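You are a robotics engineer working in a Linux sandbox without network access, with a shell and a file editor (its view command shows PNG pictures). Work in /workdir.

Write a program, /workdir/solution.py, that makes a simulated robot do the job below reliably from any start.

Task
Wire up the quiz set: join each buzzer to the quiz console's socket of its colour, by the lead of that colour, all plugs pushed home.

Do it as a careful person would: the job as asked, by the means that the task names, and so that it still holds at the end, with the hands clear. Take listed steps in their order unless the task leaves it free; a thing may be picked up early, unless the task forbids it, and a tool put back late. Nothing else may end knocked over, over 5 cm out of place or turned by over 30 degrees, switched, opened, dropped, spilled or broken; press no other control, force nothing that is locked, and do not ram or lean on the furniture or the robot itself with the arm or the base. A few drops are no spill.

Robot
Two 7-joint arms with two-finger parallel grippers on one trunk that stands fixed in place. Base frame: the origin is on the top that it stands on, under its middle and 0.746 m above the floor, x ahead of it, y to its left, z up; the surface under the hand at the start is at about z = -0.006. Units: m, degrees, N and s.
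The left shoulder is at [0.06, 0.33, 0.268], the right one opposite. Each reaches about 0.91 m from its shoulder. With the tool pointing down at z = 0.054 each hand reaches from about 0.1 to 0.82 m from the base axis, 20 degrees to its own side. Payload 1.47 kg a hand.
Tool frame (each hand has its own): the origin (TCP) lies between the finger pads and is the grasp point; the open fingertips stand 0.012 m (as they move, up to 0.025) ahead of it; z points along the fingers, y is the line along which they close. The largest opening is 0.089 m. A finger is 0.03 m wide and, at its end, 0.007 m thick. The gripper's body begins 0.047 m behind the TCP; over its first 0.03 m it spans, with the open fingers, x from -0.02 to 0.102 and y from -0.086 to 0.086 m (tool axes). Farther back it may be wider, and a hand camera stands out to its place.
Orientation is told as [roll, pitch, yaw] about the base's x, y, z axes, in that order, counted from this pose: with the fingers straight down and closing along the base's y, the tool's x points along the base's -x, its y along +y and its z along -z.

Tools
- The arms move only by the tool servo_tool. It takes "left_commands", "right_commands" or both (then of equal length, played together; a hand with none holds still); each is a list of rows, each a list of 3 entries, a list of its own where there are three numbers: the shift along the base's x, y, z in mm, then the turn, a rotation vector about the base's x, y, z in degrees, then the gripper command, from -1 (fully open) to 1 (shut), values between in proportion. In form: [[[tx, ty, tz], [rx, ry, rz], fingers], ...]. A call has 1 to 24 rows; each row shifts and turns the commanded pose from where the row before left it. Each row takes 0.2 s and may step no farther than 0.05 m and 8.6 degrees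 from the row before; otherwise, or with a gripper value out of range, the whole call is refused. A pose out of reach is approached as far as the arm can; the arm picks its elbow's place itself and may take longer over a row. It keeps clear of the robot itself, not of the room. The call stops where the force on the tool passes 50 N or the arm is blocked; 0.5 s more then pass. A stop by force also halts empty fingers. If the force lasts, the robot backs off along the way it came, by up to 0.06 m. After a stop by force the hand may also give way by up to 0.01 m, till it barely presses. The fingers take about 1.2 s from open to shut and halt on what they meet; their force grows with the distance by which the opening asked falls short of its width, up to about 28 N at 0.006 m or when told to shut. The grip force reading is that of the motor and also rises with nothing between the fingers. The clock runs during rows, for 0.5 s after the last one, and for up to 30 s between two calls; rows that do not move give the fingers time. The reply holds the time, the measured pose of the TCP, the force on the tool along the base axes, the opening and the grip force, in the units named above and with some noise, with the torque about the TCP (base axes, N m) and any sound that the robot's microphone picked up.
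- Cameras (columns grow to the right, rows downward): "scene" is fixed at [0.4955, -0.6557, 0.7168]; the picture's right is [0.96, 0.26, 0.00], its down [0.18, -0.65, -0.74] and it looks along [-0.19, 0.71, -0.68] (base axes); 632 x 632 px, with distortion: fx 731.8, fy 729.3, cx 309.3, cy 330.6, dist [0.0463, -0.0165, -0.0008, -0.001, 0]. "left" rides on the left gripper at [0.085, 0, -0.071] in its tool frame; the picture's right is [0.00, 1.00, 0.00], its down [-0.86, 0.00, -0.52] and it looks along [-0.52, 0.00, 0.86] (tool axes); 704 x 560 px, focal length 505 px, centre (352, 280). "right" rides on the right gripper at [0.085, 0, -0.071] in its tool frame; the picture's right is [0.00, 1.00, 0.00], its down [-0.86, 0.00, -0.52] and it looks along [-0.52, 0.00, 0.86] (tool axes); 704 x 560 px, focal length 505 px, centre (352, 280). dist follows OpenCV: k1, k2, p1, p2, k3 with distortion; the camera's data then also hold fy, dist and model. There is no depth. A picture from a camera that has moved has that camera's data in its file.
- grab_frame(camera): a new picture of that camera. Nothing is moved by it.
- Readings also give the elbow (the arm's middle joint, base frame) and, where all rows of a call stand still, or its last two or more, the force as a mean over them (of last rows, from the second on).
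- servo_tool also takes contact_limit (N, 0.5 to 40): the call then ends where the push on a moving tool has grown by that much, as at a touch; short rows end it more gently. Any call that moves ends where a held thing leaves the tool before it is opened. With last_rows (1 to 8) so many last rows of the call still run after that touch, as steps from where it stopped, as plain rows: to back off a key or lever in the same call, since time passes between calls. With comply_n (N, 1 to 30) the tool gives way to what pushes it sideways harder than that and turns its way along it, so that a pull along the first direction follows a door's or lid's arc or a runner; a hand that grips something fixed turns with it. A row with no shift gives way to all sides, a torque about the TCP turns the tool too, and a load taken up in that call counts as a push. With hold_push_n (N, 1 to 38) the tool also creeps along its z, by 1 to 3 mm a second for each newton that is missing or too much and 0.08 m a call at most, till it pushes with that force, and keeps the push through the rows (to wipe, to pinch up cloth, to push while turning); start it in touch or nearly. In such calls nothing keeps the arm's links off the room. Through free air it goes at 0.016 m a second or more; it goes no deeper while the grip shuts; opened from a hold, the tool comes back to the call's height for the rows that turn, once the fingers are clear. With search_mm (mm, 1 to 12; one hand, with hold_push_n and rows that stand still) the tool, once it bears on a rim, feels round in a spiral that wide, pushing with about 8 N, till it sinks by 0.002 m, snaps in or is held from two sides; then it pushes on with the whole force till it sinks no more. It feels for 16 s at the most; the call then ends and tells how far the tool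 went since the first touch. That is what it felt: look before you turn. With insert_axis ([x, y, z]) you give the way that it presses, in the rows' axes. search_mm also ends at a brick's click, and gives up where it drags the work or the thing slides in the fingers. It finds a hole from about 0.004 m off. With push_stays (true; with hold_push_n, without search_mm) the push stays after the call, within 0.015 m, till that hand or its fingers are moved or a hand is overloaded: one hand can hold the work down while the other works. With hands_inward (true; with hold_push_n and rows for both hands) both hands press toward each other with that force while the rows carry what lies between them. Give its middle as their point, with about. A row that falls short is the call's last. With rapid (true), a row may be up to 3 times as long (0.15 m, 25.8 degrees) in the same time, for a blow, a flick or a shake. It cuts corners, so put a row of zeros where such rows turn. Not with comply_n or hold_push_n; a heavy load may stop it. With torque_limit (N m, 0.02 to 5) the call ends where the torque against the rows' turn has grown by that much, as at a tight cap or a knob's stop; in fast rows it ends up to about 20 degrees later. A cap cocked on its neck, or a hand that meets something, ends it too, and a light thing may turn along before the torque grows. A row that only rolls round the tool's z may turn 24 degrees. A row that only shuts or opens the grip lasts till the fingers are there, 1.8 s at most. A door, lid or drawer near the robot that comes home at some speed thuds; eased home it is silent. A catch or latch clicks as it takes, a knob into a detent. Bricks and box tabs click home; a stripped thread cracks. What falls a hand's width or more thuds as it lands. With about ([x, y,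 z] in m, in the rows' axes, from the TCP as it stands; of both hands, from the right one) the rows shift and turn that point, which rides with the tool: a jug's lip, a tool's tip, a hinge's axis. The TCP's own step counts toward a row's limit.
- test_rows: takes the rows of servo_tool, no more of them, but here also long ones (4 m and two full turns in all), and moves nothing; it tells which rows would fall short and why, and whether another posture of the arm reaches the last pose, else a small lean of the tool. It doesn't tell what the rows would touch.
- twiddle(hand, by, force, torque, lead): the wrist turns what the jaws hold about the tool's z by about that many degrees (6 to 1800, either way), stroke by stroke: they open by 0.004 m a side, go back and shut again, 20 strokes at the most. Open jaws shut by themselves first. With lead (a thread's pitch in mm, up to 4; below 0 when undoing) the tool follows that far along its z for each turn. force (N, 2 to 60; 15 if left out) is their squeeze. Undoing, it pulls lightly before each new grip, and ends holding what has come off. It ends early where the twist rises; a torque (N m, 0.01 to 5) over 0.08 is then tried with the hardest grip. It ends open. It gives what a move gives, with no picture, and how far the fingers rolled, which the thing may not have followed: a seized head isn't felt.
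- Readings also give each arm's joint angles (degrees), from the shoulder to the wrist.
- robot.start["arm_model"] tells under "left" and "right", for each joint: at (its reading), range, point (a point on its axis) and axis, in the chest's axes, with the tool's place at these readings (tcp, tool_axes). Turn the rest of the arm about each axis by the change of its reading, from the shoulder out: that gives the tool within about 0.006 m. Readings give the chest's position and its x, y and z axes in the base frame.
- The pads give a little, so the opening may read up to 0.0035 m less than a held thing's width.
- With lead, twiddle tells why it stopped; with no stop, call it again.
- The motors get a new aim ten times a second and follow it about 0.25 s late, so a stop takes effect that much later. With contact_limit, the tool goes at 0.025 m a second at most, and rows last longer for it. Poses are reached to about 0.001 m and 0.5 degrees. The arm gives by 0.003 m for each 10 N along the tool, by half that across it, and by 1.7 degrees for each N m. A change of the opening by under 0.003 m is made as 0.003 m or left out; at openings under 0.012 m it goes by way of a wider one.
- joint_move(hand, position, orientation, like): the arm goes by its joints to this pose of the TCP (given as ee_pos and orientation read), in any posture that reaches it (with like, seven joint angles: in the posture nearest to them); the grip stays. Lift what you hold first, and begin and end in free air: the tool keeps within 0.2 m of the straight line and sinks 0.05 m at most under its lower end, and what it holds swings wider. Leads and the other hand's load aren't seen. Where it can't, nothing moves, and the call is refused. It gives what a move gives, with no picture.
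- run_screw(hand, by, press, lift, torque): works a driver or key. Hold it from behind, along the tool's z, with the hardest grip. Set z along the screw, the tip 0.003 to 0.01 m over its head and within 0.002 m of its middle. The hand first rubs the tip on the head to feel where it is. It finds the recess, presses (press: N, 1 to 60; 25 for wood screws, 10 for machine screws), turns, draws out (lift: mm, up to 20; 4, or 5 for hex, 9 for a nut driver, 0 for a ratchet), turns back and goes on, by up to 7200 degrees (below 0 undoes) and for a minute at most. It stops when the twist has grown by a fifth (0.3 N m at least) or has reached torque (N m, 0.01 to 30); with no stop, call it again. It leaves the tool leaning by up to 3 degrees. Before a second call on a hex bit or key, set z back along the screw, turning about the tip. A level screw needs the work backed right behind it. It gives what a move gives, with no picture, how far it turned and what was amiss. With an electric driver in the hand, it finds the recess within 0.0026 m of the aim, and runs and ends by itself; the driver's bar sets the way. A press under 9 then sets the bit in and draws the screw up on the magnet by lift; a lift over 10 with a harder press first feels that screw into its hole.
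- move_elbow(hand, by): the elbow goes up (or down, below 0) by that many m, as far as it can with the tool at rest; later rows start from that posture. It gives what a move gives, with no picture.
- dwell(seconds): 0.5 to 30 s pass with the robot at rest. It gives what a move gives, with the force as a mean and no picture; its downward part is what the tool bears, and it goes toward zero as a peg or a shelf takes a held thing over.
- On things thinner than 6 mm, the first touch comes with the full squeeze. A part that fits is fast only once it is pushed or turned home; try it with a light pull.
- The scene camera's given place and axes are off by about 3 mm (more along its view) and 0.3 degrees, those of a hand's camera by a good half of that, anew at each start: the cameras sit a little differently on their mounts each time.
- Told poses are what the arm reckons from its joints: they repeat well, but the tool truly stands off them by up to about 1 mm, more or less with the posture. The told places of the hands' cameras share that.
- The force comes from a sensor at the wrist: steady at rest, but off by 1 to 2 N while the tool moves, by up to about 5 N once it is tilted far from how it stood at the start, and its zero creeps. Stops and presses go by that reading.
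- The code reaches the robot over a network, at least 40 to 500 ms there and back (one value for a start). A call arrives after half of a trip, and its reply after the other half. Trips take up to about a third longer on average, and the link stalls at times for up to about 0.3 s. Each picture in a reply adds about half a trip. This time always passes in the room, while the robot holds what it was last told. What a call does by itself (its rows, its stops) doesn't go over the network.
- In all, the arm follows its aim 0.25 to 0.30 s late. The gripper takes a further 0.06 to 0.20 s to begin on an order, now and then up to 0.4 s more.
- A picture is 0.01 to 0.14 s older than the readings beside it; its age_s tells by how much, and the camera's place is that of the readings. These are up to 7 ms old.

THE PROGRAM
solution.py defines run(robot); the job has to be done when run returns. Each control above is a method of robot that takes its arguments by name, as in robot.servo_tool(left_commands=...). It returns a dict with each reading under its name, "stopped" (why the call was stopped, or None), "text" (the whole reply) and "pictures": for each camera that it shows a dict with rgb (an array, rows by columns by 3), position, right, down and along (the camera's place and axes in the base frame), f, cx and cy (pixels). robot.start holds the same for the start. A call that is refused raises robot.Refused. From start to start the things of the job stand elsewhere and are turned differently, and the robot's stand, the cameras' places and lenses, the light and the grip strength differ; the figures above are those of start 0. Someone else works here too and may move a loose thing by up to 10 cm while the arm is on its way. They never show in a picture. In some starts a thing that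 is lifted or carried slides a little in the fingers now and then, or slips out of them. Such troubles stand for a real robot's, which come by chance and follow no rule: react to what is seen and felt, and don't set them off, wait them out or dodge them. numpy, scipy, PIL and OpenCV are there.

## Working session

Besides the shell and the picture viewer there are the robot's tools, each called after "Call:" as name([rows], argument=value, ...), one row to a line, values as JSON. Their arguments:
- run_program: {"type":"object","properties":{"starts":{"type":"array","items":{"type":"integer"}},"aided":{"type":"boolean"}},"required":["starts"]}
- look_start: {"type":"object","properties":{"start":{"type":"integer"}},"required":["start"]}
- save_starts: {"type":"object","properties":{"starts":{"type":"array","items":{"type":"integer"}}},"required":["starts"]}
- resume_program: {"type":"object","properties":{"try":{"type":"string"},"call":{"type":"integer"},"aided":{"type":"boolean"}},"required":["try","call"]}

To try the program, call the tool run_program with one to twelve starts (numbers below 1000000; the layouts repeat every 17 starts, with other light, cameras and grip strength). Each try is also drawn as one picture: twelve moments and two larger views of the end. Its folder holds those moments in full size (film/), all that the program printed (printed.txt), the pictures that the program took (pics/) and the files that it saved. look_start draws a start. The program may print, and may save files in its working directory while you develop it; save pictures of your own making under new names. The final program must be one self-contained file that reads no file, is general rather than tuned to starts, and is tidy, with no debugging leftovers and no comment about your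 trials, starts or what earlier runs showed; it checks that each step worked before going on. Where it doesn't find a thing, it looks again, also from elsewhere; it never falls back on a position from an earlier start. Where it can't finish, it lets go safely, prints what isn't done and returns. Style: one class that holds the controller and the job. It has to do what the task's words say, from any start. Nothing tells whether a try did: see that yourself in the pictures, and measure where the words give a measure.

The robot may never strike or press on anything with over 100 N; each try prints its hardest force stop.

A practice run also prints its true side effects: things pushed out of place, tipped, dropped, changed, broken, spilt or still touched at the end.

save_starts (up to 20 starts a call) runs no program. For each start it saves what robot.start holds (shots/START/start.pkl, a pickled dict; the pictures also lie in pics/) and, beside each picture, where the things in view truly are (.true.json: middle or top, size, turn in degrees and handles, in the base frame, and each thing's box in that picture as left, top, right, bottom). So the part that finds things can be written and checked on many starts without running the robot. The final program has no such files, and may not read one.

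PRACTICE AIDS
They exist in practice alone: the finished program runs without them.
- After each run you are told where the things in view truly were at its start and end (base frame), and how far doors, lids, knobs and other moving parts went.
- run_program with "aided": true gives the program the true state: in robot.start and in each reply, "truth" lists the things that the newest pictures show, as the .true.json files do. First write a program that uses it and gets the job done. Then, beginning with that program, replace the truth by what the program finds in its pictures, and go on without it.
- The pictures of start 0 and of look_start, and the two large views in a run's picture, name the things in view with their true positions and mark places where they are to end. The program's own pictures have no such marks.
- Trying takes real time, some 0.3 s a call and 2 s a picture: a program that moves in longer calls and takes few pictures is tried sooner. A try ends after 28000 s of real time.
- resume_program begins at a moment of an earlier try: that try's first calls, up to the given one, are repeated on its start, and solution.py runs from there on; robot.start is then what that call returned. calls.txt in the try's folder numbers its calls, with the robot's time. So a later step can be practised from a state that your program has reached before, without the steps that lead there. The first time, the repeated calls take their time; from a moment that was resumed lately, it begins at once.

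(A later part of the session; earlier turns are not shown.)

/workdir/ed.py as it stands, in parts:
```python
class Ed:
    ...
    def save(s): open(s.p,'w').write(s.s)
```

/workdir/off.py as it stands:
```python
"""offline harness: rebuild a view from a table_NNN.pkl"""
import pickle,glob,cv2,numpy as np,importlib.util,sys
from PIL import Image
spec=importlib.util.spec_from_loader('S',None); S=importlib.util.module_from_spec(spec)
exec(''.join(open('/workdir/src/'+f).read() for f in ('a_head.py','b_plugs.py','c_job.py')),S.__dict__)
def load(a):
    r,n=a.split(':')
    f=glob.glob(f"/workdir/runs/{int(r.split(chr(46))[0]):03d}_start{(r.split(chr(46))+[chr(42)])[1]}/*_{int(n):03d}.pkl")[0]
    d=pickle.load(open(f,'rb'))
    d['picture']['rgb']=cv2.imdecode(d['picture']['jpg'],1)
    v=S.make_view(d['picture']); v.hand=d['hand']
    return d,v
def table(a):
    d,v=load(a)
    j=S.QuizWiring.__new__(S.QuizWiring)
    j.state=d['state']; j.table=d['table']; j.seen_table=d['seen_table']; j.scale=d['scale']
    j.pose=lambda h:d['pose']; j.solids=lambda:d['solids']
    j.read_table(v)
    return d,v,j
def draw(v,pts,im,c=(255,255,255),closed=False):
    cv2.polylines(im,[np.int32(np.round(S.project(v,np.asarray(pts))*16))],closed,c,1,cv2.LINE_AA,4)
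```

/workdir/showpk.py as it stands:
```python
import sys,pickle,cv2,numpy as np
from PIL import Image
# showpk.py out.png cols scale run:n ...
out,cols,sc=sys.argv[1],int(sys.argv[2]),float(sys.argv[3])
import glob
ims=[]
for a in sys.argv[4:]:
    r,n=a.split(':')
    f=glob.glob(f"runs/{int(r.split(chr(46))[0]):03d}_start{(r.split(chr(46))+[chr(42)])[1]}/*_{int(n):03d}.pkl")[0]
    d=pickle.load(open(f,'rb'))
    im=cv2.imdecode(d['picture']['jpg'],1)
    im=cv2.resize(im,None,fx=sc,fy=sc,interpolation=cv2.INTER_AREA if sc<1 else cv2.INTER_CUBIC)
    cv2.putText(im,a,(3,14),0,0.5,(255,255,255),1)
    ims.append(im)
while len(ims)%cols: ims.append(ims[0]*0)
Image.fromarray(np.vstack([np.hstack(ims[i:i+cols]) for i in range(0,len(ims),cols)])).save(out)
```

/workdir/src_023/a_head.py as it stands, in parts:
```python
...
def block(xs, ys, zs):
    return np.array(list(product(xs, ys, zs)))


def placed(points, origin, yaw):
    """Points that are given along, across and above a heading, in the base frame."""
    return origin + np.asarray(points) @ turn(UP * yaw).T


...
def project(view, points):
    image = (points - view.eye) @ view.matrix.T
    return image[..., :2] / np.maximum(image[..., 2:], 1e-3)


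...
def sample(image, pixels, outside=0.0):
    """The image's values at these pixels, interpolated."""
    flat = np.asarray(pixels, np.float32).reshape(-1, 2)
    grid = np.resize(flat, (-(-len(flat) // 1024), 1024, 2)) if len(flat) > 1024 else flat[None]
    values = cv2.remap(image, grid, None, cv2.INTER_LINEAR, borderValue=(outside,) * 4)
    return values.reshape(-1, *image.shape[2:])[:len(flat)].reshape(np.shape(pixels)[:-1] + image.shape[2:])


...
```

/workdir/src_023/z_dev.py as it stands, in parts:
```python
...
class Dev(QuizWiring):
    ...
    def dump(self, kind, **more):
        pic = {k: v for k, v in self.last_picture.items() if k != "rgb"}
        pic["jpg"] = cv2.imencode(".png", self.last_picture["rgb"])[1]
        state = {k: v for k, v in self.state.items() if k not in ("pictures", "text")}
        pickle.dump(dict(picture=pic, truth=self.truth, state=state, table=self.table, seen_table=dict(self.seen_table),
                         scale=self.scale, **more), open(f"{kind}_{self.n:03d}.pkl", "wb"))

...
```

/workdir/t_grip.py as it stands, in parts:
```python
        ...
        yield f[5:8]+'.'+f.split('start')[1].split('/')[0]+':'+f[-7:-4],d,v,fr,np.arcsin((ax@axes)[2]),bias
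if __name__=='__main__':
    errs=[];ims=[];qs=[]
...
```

```bash
cd /workdir && sed -n '/c24[0-9]\]/,/c33[0-9]\]/p' runs/023_start118/log.txt | cut -c1-150 | head -42; echo; sed -n '/c12[0-9]\]/,/c24[0-9]\]/p' runs/023_start125/log.txt | grep -v look | cut -c1-150 | head -40; echo; grep -B4 -A8 MISSED runs/023_start117/log.txt | cut -c1-200
```

```text
[384s c241]   behind yellow console 9.9 snap peak 23
[384s c241]   ALONG
[387s c243]  look#30 l r(0.391,0.078;11|1.0)BAD[-1.9 -5. ]-8
[393s c246]  look#31 r r(0.392,0.074;7|1.5)BAD[-1.7 -9.5]-12 g(0.376,-0.307;-61|1.8)
[393s c246] step l red barrel (375,72,16|0,0,7) buzzer 1.23
[400s c249]  look#32 l r(0.389,0.082;19|1.4)
[409s c254] PICK#32 ok l red barrel (370,76,16|0,0,19) ('buzzer', 0) o26 c1.2  dz 0.9 w 14.5
[413s c255]   draw 59.9
[426s c256]   SEND left {'contact_limit': 11} LIMIT heard None F [ 0.7 -2.1 -0.9] w 0.014
[439s c261]   LAID (363,137,111|0,0,2)
[440s c263]  look#33 l r(0.383,0.137;1|2.0)
[440s c263] step l red barrel (363,136,16|0,0,1) buzzer 1.37
[442s c265]  look#34 l r(0.383,0.136;1|2.0)
[451s c270] PICK#34 ok l red barrel (363,136,16|0,0,1) ('buzzer', -7) o26 c1.4  dz 0.7 w 14.0
[463s c271]   SEND left {'contact_limit': 11} LIMIT heard None F [ 1.2 -5.4 -2.7] w 0.014
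[478s c276]   LAID (333,137,110|0,0,2)
[479s c278]  look#35 l r(0.354,0.138;-8|1.9)
[479s c278] step l red barrel (334,141,16|0,0,-8) buzzer 1.49
[481s c280]  look#36 l r(0.354,0.138;-6|1.8)
[490s c285] PICK#36 ok l red barrel (334,141,16|0,0,-6) ('buzzer', 7) o26 c1.5  dz 2.1 w 14.0
[491s c286]   SEND left {'contact_limit': 11} LIMIT heard None F [-0.1  0.4  2.6] w 0.0145
[494s c287]   SEND left {'contact_limit': 11} the held thing left the tool; the commanded pose is now the measured o heard None F [-0.2  1.9  0.1] w 0
[501s c292]   LAID (334,126,111|0,0,-3)
[502s c294]  look#37 l r(0.352,0.130;-12|1.9)
[502s c294] step r green pin (388,-331,16|0,0,299) None 2.88
[508s c297]  look#38 r g(0.375,-0.306;-61|1.9)
[508s c297] step r red pin (372,126,16|0,0,348) None 3.20
[512s c299]  look#39 r r(0.353,0.130;-11|2.0)
[520s c304] PICK#39 ok r red pin (373,126,16|0,0,349) None o20 c3.2  dz -0.1 w 6.0
[522s c305]   draw 15.2
[532s c310]   LAID (401,167,110|0,0,362)
[533s c312]  look#40 r r(0.381,0.166;-1|2.0)
[533s c312] step l red barrel (361,166,16|0,0,-1) buzzer 2.42
[542s c315]  look#41 l r(0.381,0.167;0|1.9)
[550s c320] PICK#41 ok l red barrel (361,166,16|0,0,0) ('buzzer', -14) o26 c2.3  dz 1.2 w 14.0
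[565s c322]   grip#42 ok  prior [-20.3  -2.4  17.8] fit [-18.9  -2.9  18.4] 7.2 true [-19.4   1.1  18.9] 7 F1
[578s c330]   push in it sank [19.8 -1.   1. ] nosnap peak 24


[322s c163] step l yellow cord (307,310,20|0,0,345) None 2.74
[335s c166]  look#23 l y(0.351,0.287;-31|2.3) y(0.383,0.285;-34|2.3)
[344s c171] PICK#23 ok l yellow cord (306,312,20|0,0,346) None o20 c2.6  dz 0.3 w 3.6
[346s c172]   draw 30.1
[352s c174]   MISSED left (270,253,37|0,0,357) at (270,252,49|0,0,357) [ -5 -32  36 176  34  35 176] ["row 1: the arm would meet the robot's body; short by 0.012 m and 0.0 degrees)"]
[356s c176]   LAID (270,253,115|0,0,357)
[357s c178]  look#24 l y(0.321,0.227;-34|2.3)
[357s c178] step l yellow barrel (304,238,20|0,0,326) buzzer 1.67
[360s c180]   tuck left -0.37 -> -0.11 
[360s c181]  look#25 l y(0.396,0.313;-31|2.3) y(0.321,0.228;-34|2.2)
[370s c186] PICK#25 ok l yellow barrel (304,239,20|0,0,326) ('buzzer', -7) o26 c2.1  dz 0.0 w 13.6
[382s c188]   grip#26 ok  prior [-19.6  -0.6  17.5] fit [-18.8  -0.8  17.8] 0.5 true [-20.7  -0.1  19.7] 0 F0
[401s c199]   push in it sank [29.3  0.2  0. ] snap peak 23
```

```bash
cd /workdir && grep -vE "look#|sock|tuck|step" runs/023_start125/log.txt | sed -n 12,62p | cut -c1-140; python3 showpk.py view/a.png 2 1 23.118:31 23.118:32 23.118:34 23.118:36
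```

```text
[198s c103]   grip#17 ok  prior [-28.5  -2.   18.8] fit [-30.1  -2.   20. ] -0.1 true [-29.1  -0.6  18.7] 0 F0
[215s c112]   push in it sank [20.5 -0.3  0.7] nosnap peak 24
[218s c115]   seat#18 green console 9.8 true 11.3
[238s c131]   behind green console 9.8 snap peak 24
[250s c138] PICK#19 ok r red barrel (661,-108,20|0,0,272) ('buzzer', 28) o26 c2.1  dz 0.0 w 14.4
[265s c140]   grip#20 ok  prior [-20.4  -2.   18.5] fit [-19.8  -1.9  19. ] 0.1 true [-20.2  -0.1  18.9] 0 F0
[284s c154]   push in it sank [18.9  0.2 -1.6] nosnap peak 24
[287s c156]   MISSED right (821,-200,114|0,-28,266) at (821,-195,116|0,-28,266) [  0  52  16  70 -30  34 -57] []
[287s c157]   seat#21 red buzzer 11.0 true 10.9
[311s c177]   behind red buzzer 11.0 snap peak 24
[324s c184] PICK#22 ok r blue cord (439,-57,20|0,0,316) None o20 c2.9  dz 0.5 w 3.6
[331s c185]   SEND right {'contact_limit': 11} LIMIT heard None F [-3.1 -4.1 -0.5] w 0.0036
[339s c190]   LAID (502,-22,115|-1,1,314)
[358s c200] PICK#24 ok l blue cord (494,-17,20|0,0,306) None o20 c3.2  dz 3.9 w 3.6
[362s c201]   SEND left {'contact_limit': 11} LIMIT heard None F [-1.1 -3.3 -1.1] w 0.0036
[370s c206]   LAID (490,-10,114|0,0,306)
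[388s c216] PICK#26 ok r yellow barrel (793,-185,24|2,-10,310) None o20 c3.2  dz 0.9 w 14.0
[392s c217]   draw 60.3
[403s c222]   LAID (735,-130,115|-2,-10,290)
[415s c231] PICK#28 ok r yellow barrel (744,-132,20|0,0,295) ('console', 0) o26 c1.0  dz 0.2 w 14.4
[430s c233]   grip#29 ok  prior [-20.4  -1.9  18.4] fit [-19.   -2.1  18.6] 0.7 true [-18.7  -0.8  18.2] 0 F1
[448s c244]   push in it sank [17.7 -0.7  1.3] nosnap peak 26
[452s c247]   seat#30 yellow console 10.6 true 12.1
[476s c267]   behind yellow console 10.6 snap peak 24
[486s c274] PICK#31 ok r blue pin (488,-123,20|0,0,256) None o20 c3.4  dz 0.7 w 6.0
[489s c275]   draw 45.1
[501s c280]   LAID (390,-145,115|0,0,265)
[523s c294] PICK#35 ok l blue barrel (408,-100,20|0,0,238) ('buzzer', 0) o26 c1.4  dz 0.1 w 14.0
[540s c296]   grip#36 ok  prior [-20.4   0.   18.7] fit [-21.4  -0.9  19.1] -0.1 true [-21.    0.1  18.8] 0 F1
[559s c309]   push in it sank [29.1  0.7 -0.7] snap peak 24
[562s c311]   ALONG
[586s c323] PICK#39 ok r blue cord (537,-37,20|0,0,313) None o20 c3.0  dz -0.1 w 3.6
[604s c328]   LAID (331,-44,114|0,0,328)
[626s c342] PICK#43 ok l blue barrel (344,-81,20|0,0,259) ('console', 0) o26 c1.1  dz 0.4 w 14.0
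[640s c344]   grip#44 ok  prior [-28.5  -0.9  18.2] fit [-26.5  -1.1  19.3] 9.4 true [-26.   -0.1  19.3] 10 F1
[659s c357]   push in it sank [29.   0.4 -0.4] snap peak 22
[690s c369] PICK#46 ok r yellow cord (753,31,24|-1,-20,357) None o20 c4.4  dz -1.0 w 3.2
[709s c374]   LAID (515,-88,114|-1,-20,358)
[710s c376]   ALONG
[729s c385] PICK#49 ok r yellow pin (708,-48,20|0,0,374) None o20 c3.2  dz 0.4 w 6.0
[729s c385]   draw 0.0
[745s c390]   LAID (690,-166,114|0,0,265)
[758s c399] PICK#51 ok r yellow barrel (665,-138,20|0,0,337) ('buzzer', 0) o26 c1.4  dz 0.3 w 14.0
[768s c401]   grip#52 ok  prior [-20.4  -2.1  18.7] fit [-19.1  -2.1  18.9] 0.8 true [-19.3  -0.5  19.1] 0 F1
[797s c419]   push in it sank [26.9 -1.7  0.4] snap peak 23
[813s c426]   seat#53 blue buzzer 0.3 true 0.4
[825s c430]   UNWIND left [-166   12  143  126   -8   64  146] [ 15 -13 -37 126  -8  64 147] (440,507,234|0,0,345) (440,507,234|0,0,345) Non
[830s c432]   seat#54 green buzzer 0.3 true 0.1
[836s c435]   seat#55 green console 0.4 true 1.3
[836s c435]   seat#55 blue console 0.2 true 1.6
[836s c435]   seat#55 red console 0.2 true 0.9
```

View /workdir/view/a.png

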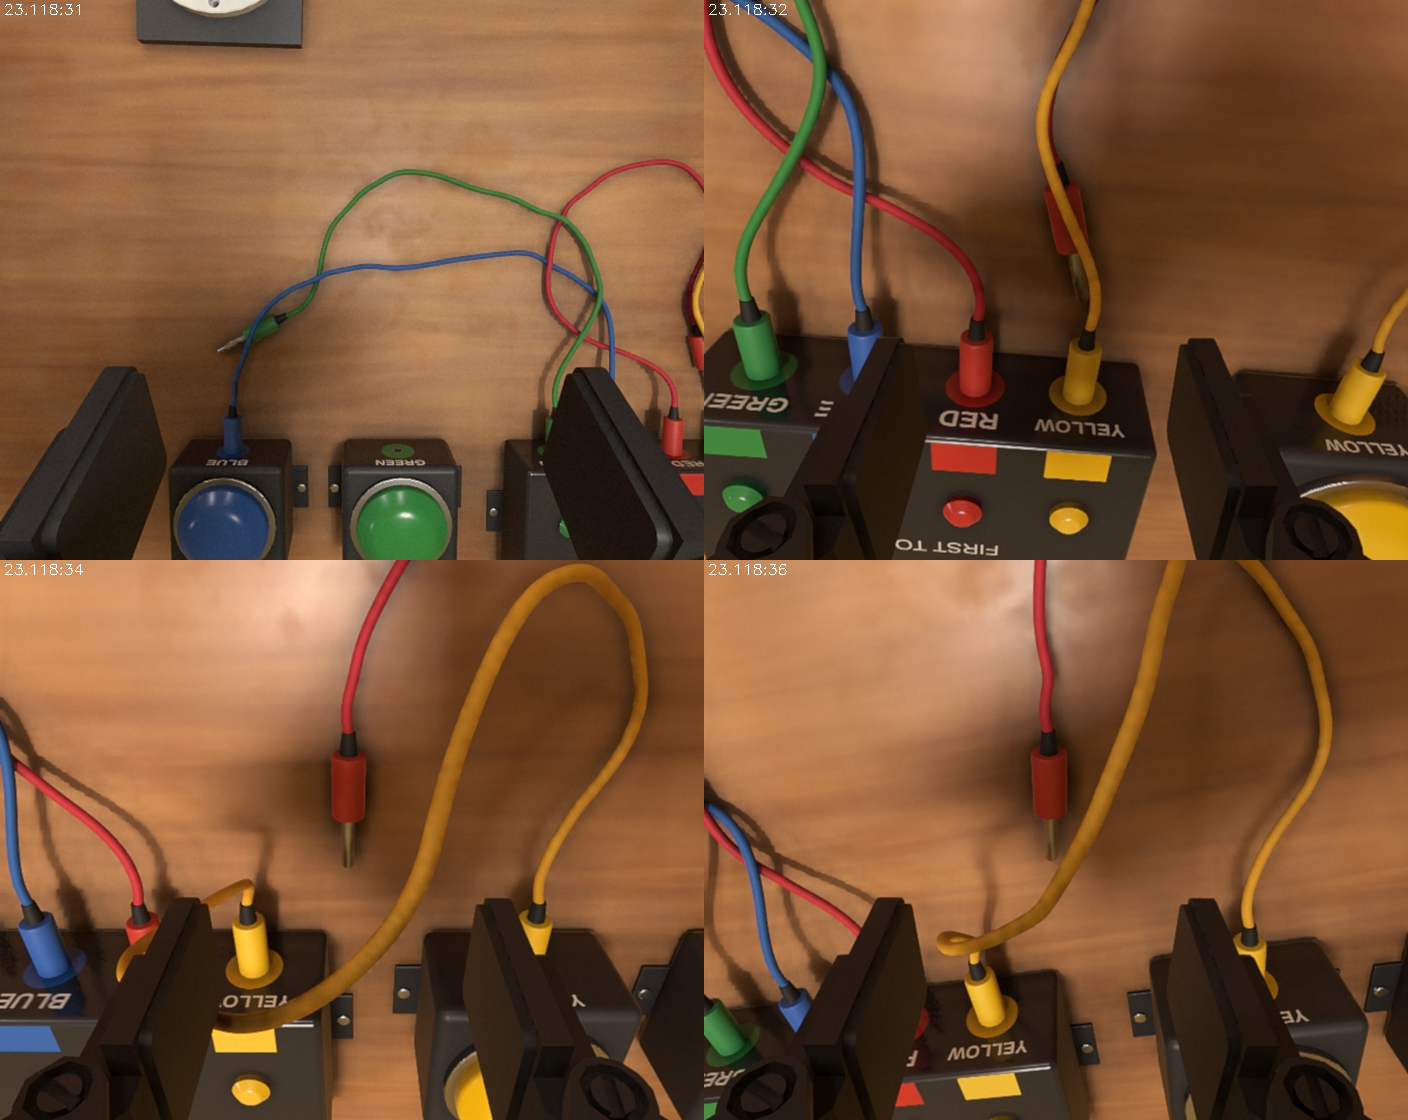

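```bash
cd /workdir && cat > t_over.py <<'E'
from off import *
from multiprocessing import Pool
def one(f):
    d=pickle.load(open(f,'rb')); a=f[5:8]+'.'+f.split('start')[1].split('/')[0]+':'+f[-7:-4]
    if not d['found']: return []
    d,v,j=table(a); out=[]
    for c,front,yaw,cord in d['found']:
        pts=S.placed(S.block(np.arange(-0.037,-0.003,0.001),np.arange(-0.009,0.0091,0.001),(0,)),front,yaw)
        px=S.project(v,pts)
        n={o:int((S.sample(v.maps[o]*~v.hidden,px)>0.5).sum()) for o in S.COLOURS if o!=c}
        k=max(2,round(0.2*v.span)); ker=np.ones((k,k),np.uint8)
        m={o:int((S.sample(cv2.morphologyEx(v.maps[o]*~v.hidden,cv2.MORPH_OPEN,ker),px)>0.5).sum()) for o in n}
        g=S.placed(S.block(np.arange(-0.05,0.02,0.0005),np.arange(-0.025,0.025,0.0005),(0,)),front,yaw)
        im=np.uint8(np.clip(S.sample(v.rgb,S.project(v,g))*1.3,0,255)).reshape(-1,100,3)[:140]
        out.append((a,c,max(n,key=n.get),sum(n.values()),sum(m.values()),im))
    return out
if __name__=='__main__':
    with Pool(8) as p: r=sum(p.map(one,sorted(glob.glob('runs/023*/table_*.pkl')+glob.glob('runs/019*/table_*.pkl'))),[])
    pickle.dump(r,open('/tmp/over.pkl','wb'))
    print(len(r),[(t,sum(x[3]>t for x in r),sum(x[4]>t for x in r)) for t in (0,5,10,20,40)])
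    s=sorted([x for x in r if x[3]>8],key=lambda x:x[3])
    s=s[::len(s)//84+1]; ims=[]
    for a,c,o,n,m,im in s:
        im=im.copy(); cv2.putText(im,f'{o[0]} {n} {m}',(2,12),0,0.4,(255,255,255),1); cv2.putText(im,a[1:],(2,135),0,0.4,(255,255,255),1); ims.append(im)
    while len(ims)%14: ims.append(ims[0]*0)
    Image.fromarray(np.vstack([np.hstack(ims[i:i+14]) for i in range(0,len(ims),14)])).save('view/a.png')
E
nproc; time python3 t_over.py
```

```text
2
695 [(0, 87, 78), (5, 77, 75), (10, 74, 72), (20, 69, 68), (40, 56, 54)]
real	0m11.951s
user	0m20.397s
sys	0m2.299s
```

View /workdir/view/a.png

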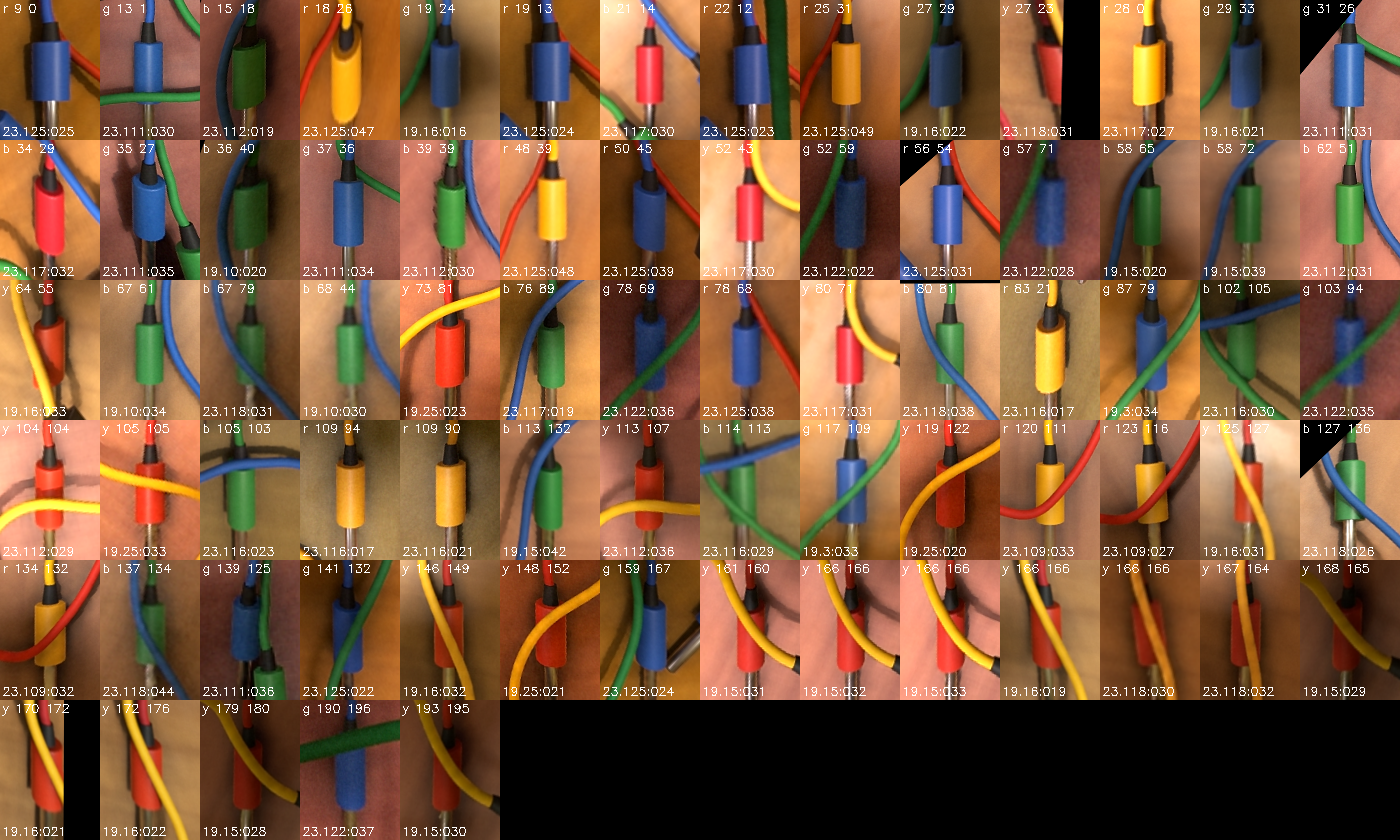

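```bash
cd /workdir && cat t_find.py | head -50
```

```text
import sys,glob,pickle,numpy as np
from multiprocessing import Pool
from off import *
def one(a):
    try: d,v,j=table(a)
    except KeyError: return a,[]
    out=[]
    for c in S.COLOURS:
        tr=[]
        for t in d['truth'] or ():
            if t['name']==c+' plug':
                yaw=(t['yaw']+90)*S.DEG; f=np.array(t['centre'])+0.005*S.heading(yaw)
                tr.append([f,yaw,f[2]-d['table'],False])
        for p in S.find_plugs(v,c,v.table,d['scale']):
            mid=p.front-0.014*S.heading(p.yaw)
            best=min(tr,key=lambda t:S.apart(t[0]-0.014*S.heading(t[1]),mid),default=None)
            e=S.apart(best[0]-0.014*S.heading(best[1]),mid) if best else 1
            dy=abs(S.wrap(p.yaw-best[1]))/S.DEG if best else 0
            kind='false' if e>0.012 else 'rev' if dy>120 else 'off' if dy>10 else 'ok'
            if best and e<0.04 and best[2]>0.016: kind='raised'
            if kind in('ok','off'): best[3]=True
            out.append((kind,c,round(float(p.sureness),2),np.round(S.project(v,mid)).astype(int).tolist(),getattr(p,'edges',0)))
        for f,yaw,h,got in tr:
            px=S.project(v,f+np.outer([0.0,-0.014,-0.028,-0.04],S.heading(yaw)))
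            if not got and h<0.016 and S.sample(np.float32(v.hidden),px,1.0).max()==0: out.append(('miss',c,0,np.round(px[1]).astype(int).tolist()))
    return a,out
if __name__=='__main__':
    names=[]
    for f in sorted(glob.glob('runs/0[1-9]*/table_*.pkl')):
        r,s=f.split('/')[1].split('_start'); 
        if int(r)>=int(sys.argv[1]): names.append(f"{int(r)}.{s}:{int(f[-7:-4])}")
    res=Pool(4).map(one,names)
    from collections import Counter
    print(Counter(o[0] for a,out in res for o in out))
    print('ok sureness pct',np.percentile([o[2] for a,out in res for o in out if o[0]=='ok'],[0,2,5,10,25,50]))
    print('edges',np.percentile([o[4] for a,out in res for o in out if o[0]=='ok'],[0,2,5,10,25,50,90]).round(2),[(o[0][0],round(float(o[4]),2)) for a,out in res for o in out if o[0] in('rev','false')])
    for k in ('rev','false','off','miss'):
        print(k,' '.join(f"{a}{o[1][0]}{o[2] or ''}@{o[3][0]},{o[3][1]}" for a,out in res for o in out if o[0]==k)[:1800])
```

```bash
cd /workdir && ls && cat build.sh && wc -l src/*
```

```text
base_exp.py
build.sh
crops.py
dev.py
e1.py
e2.py
e3.py
e4.py
e5.py
ed.py
fk.py
mkresume.py
mont.py
off.py
pics
rep.sh
runs
shots
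showpk.py
solution.py
src
src_012
src_015
src_020
src_023
start0
t1.py
t2.py
t3.py
t_dims.py
t_domes.py
t_elbow.py
t_find.py
t_grip.py
t_j3.py
t_over.py
t_plan.py
t_plugs0.py
t_reach.py
t_seq.py
view
#!/bin/bash
cd /workdir
cat src/a_head.py src/b_plugs.py src/c_job.py > solution.py
[ "$1" = final ] || cat src/z_dev.py >> solution.py
python3 -c "import ast;ast.parse(open('solution.py').read())" && wc -l solution.py
   289 src/a_head.py
   317 src/b_plugs.py
  1002 src/c_job.py
   223 src/z_dev.py
  1831 total
```

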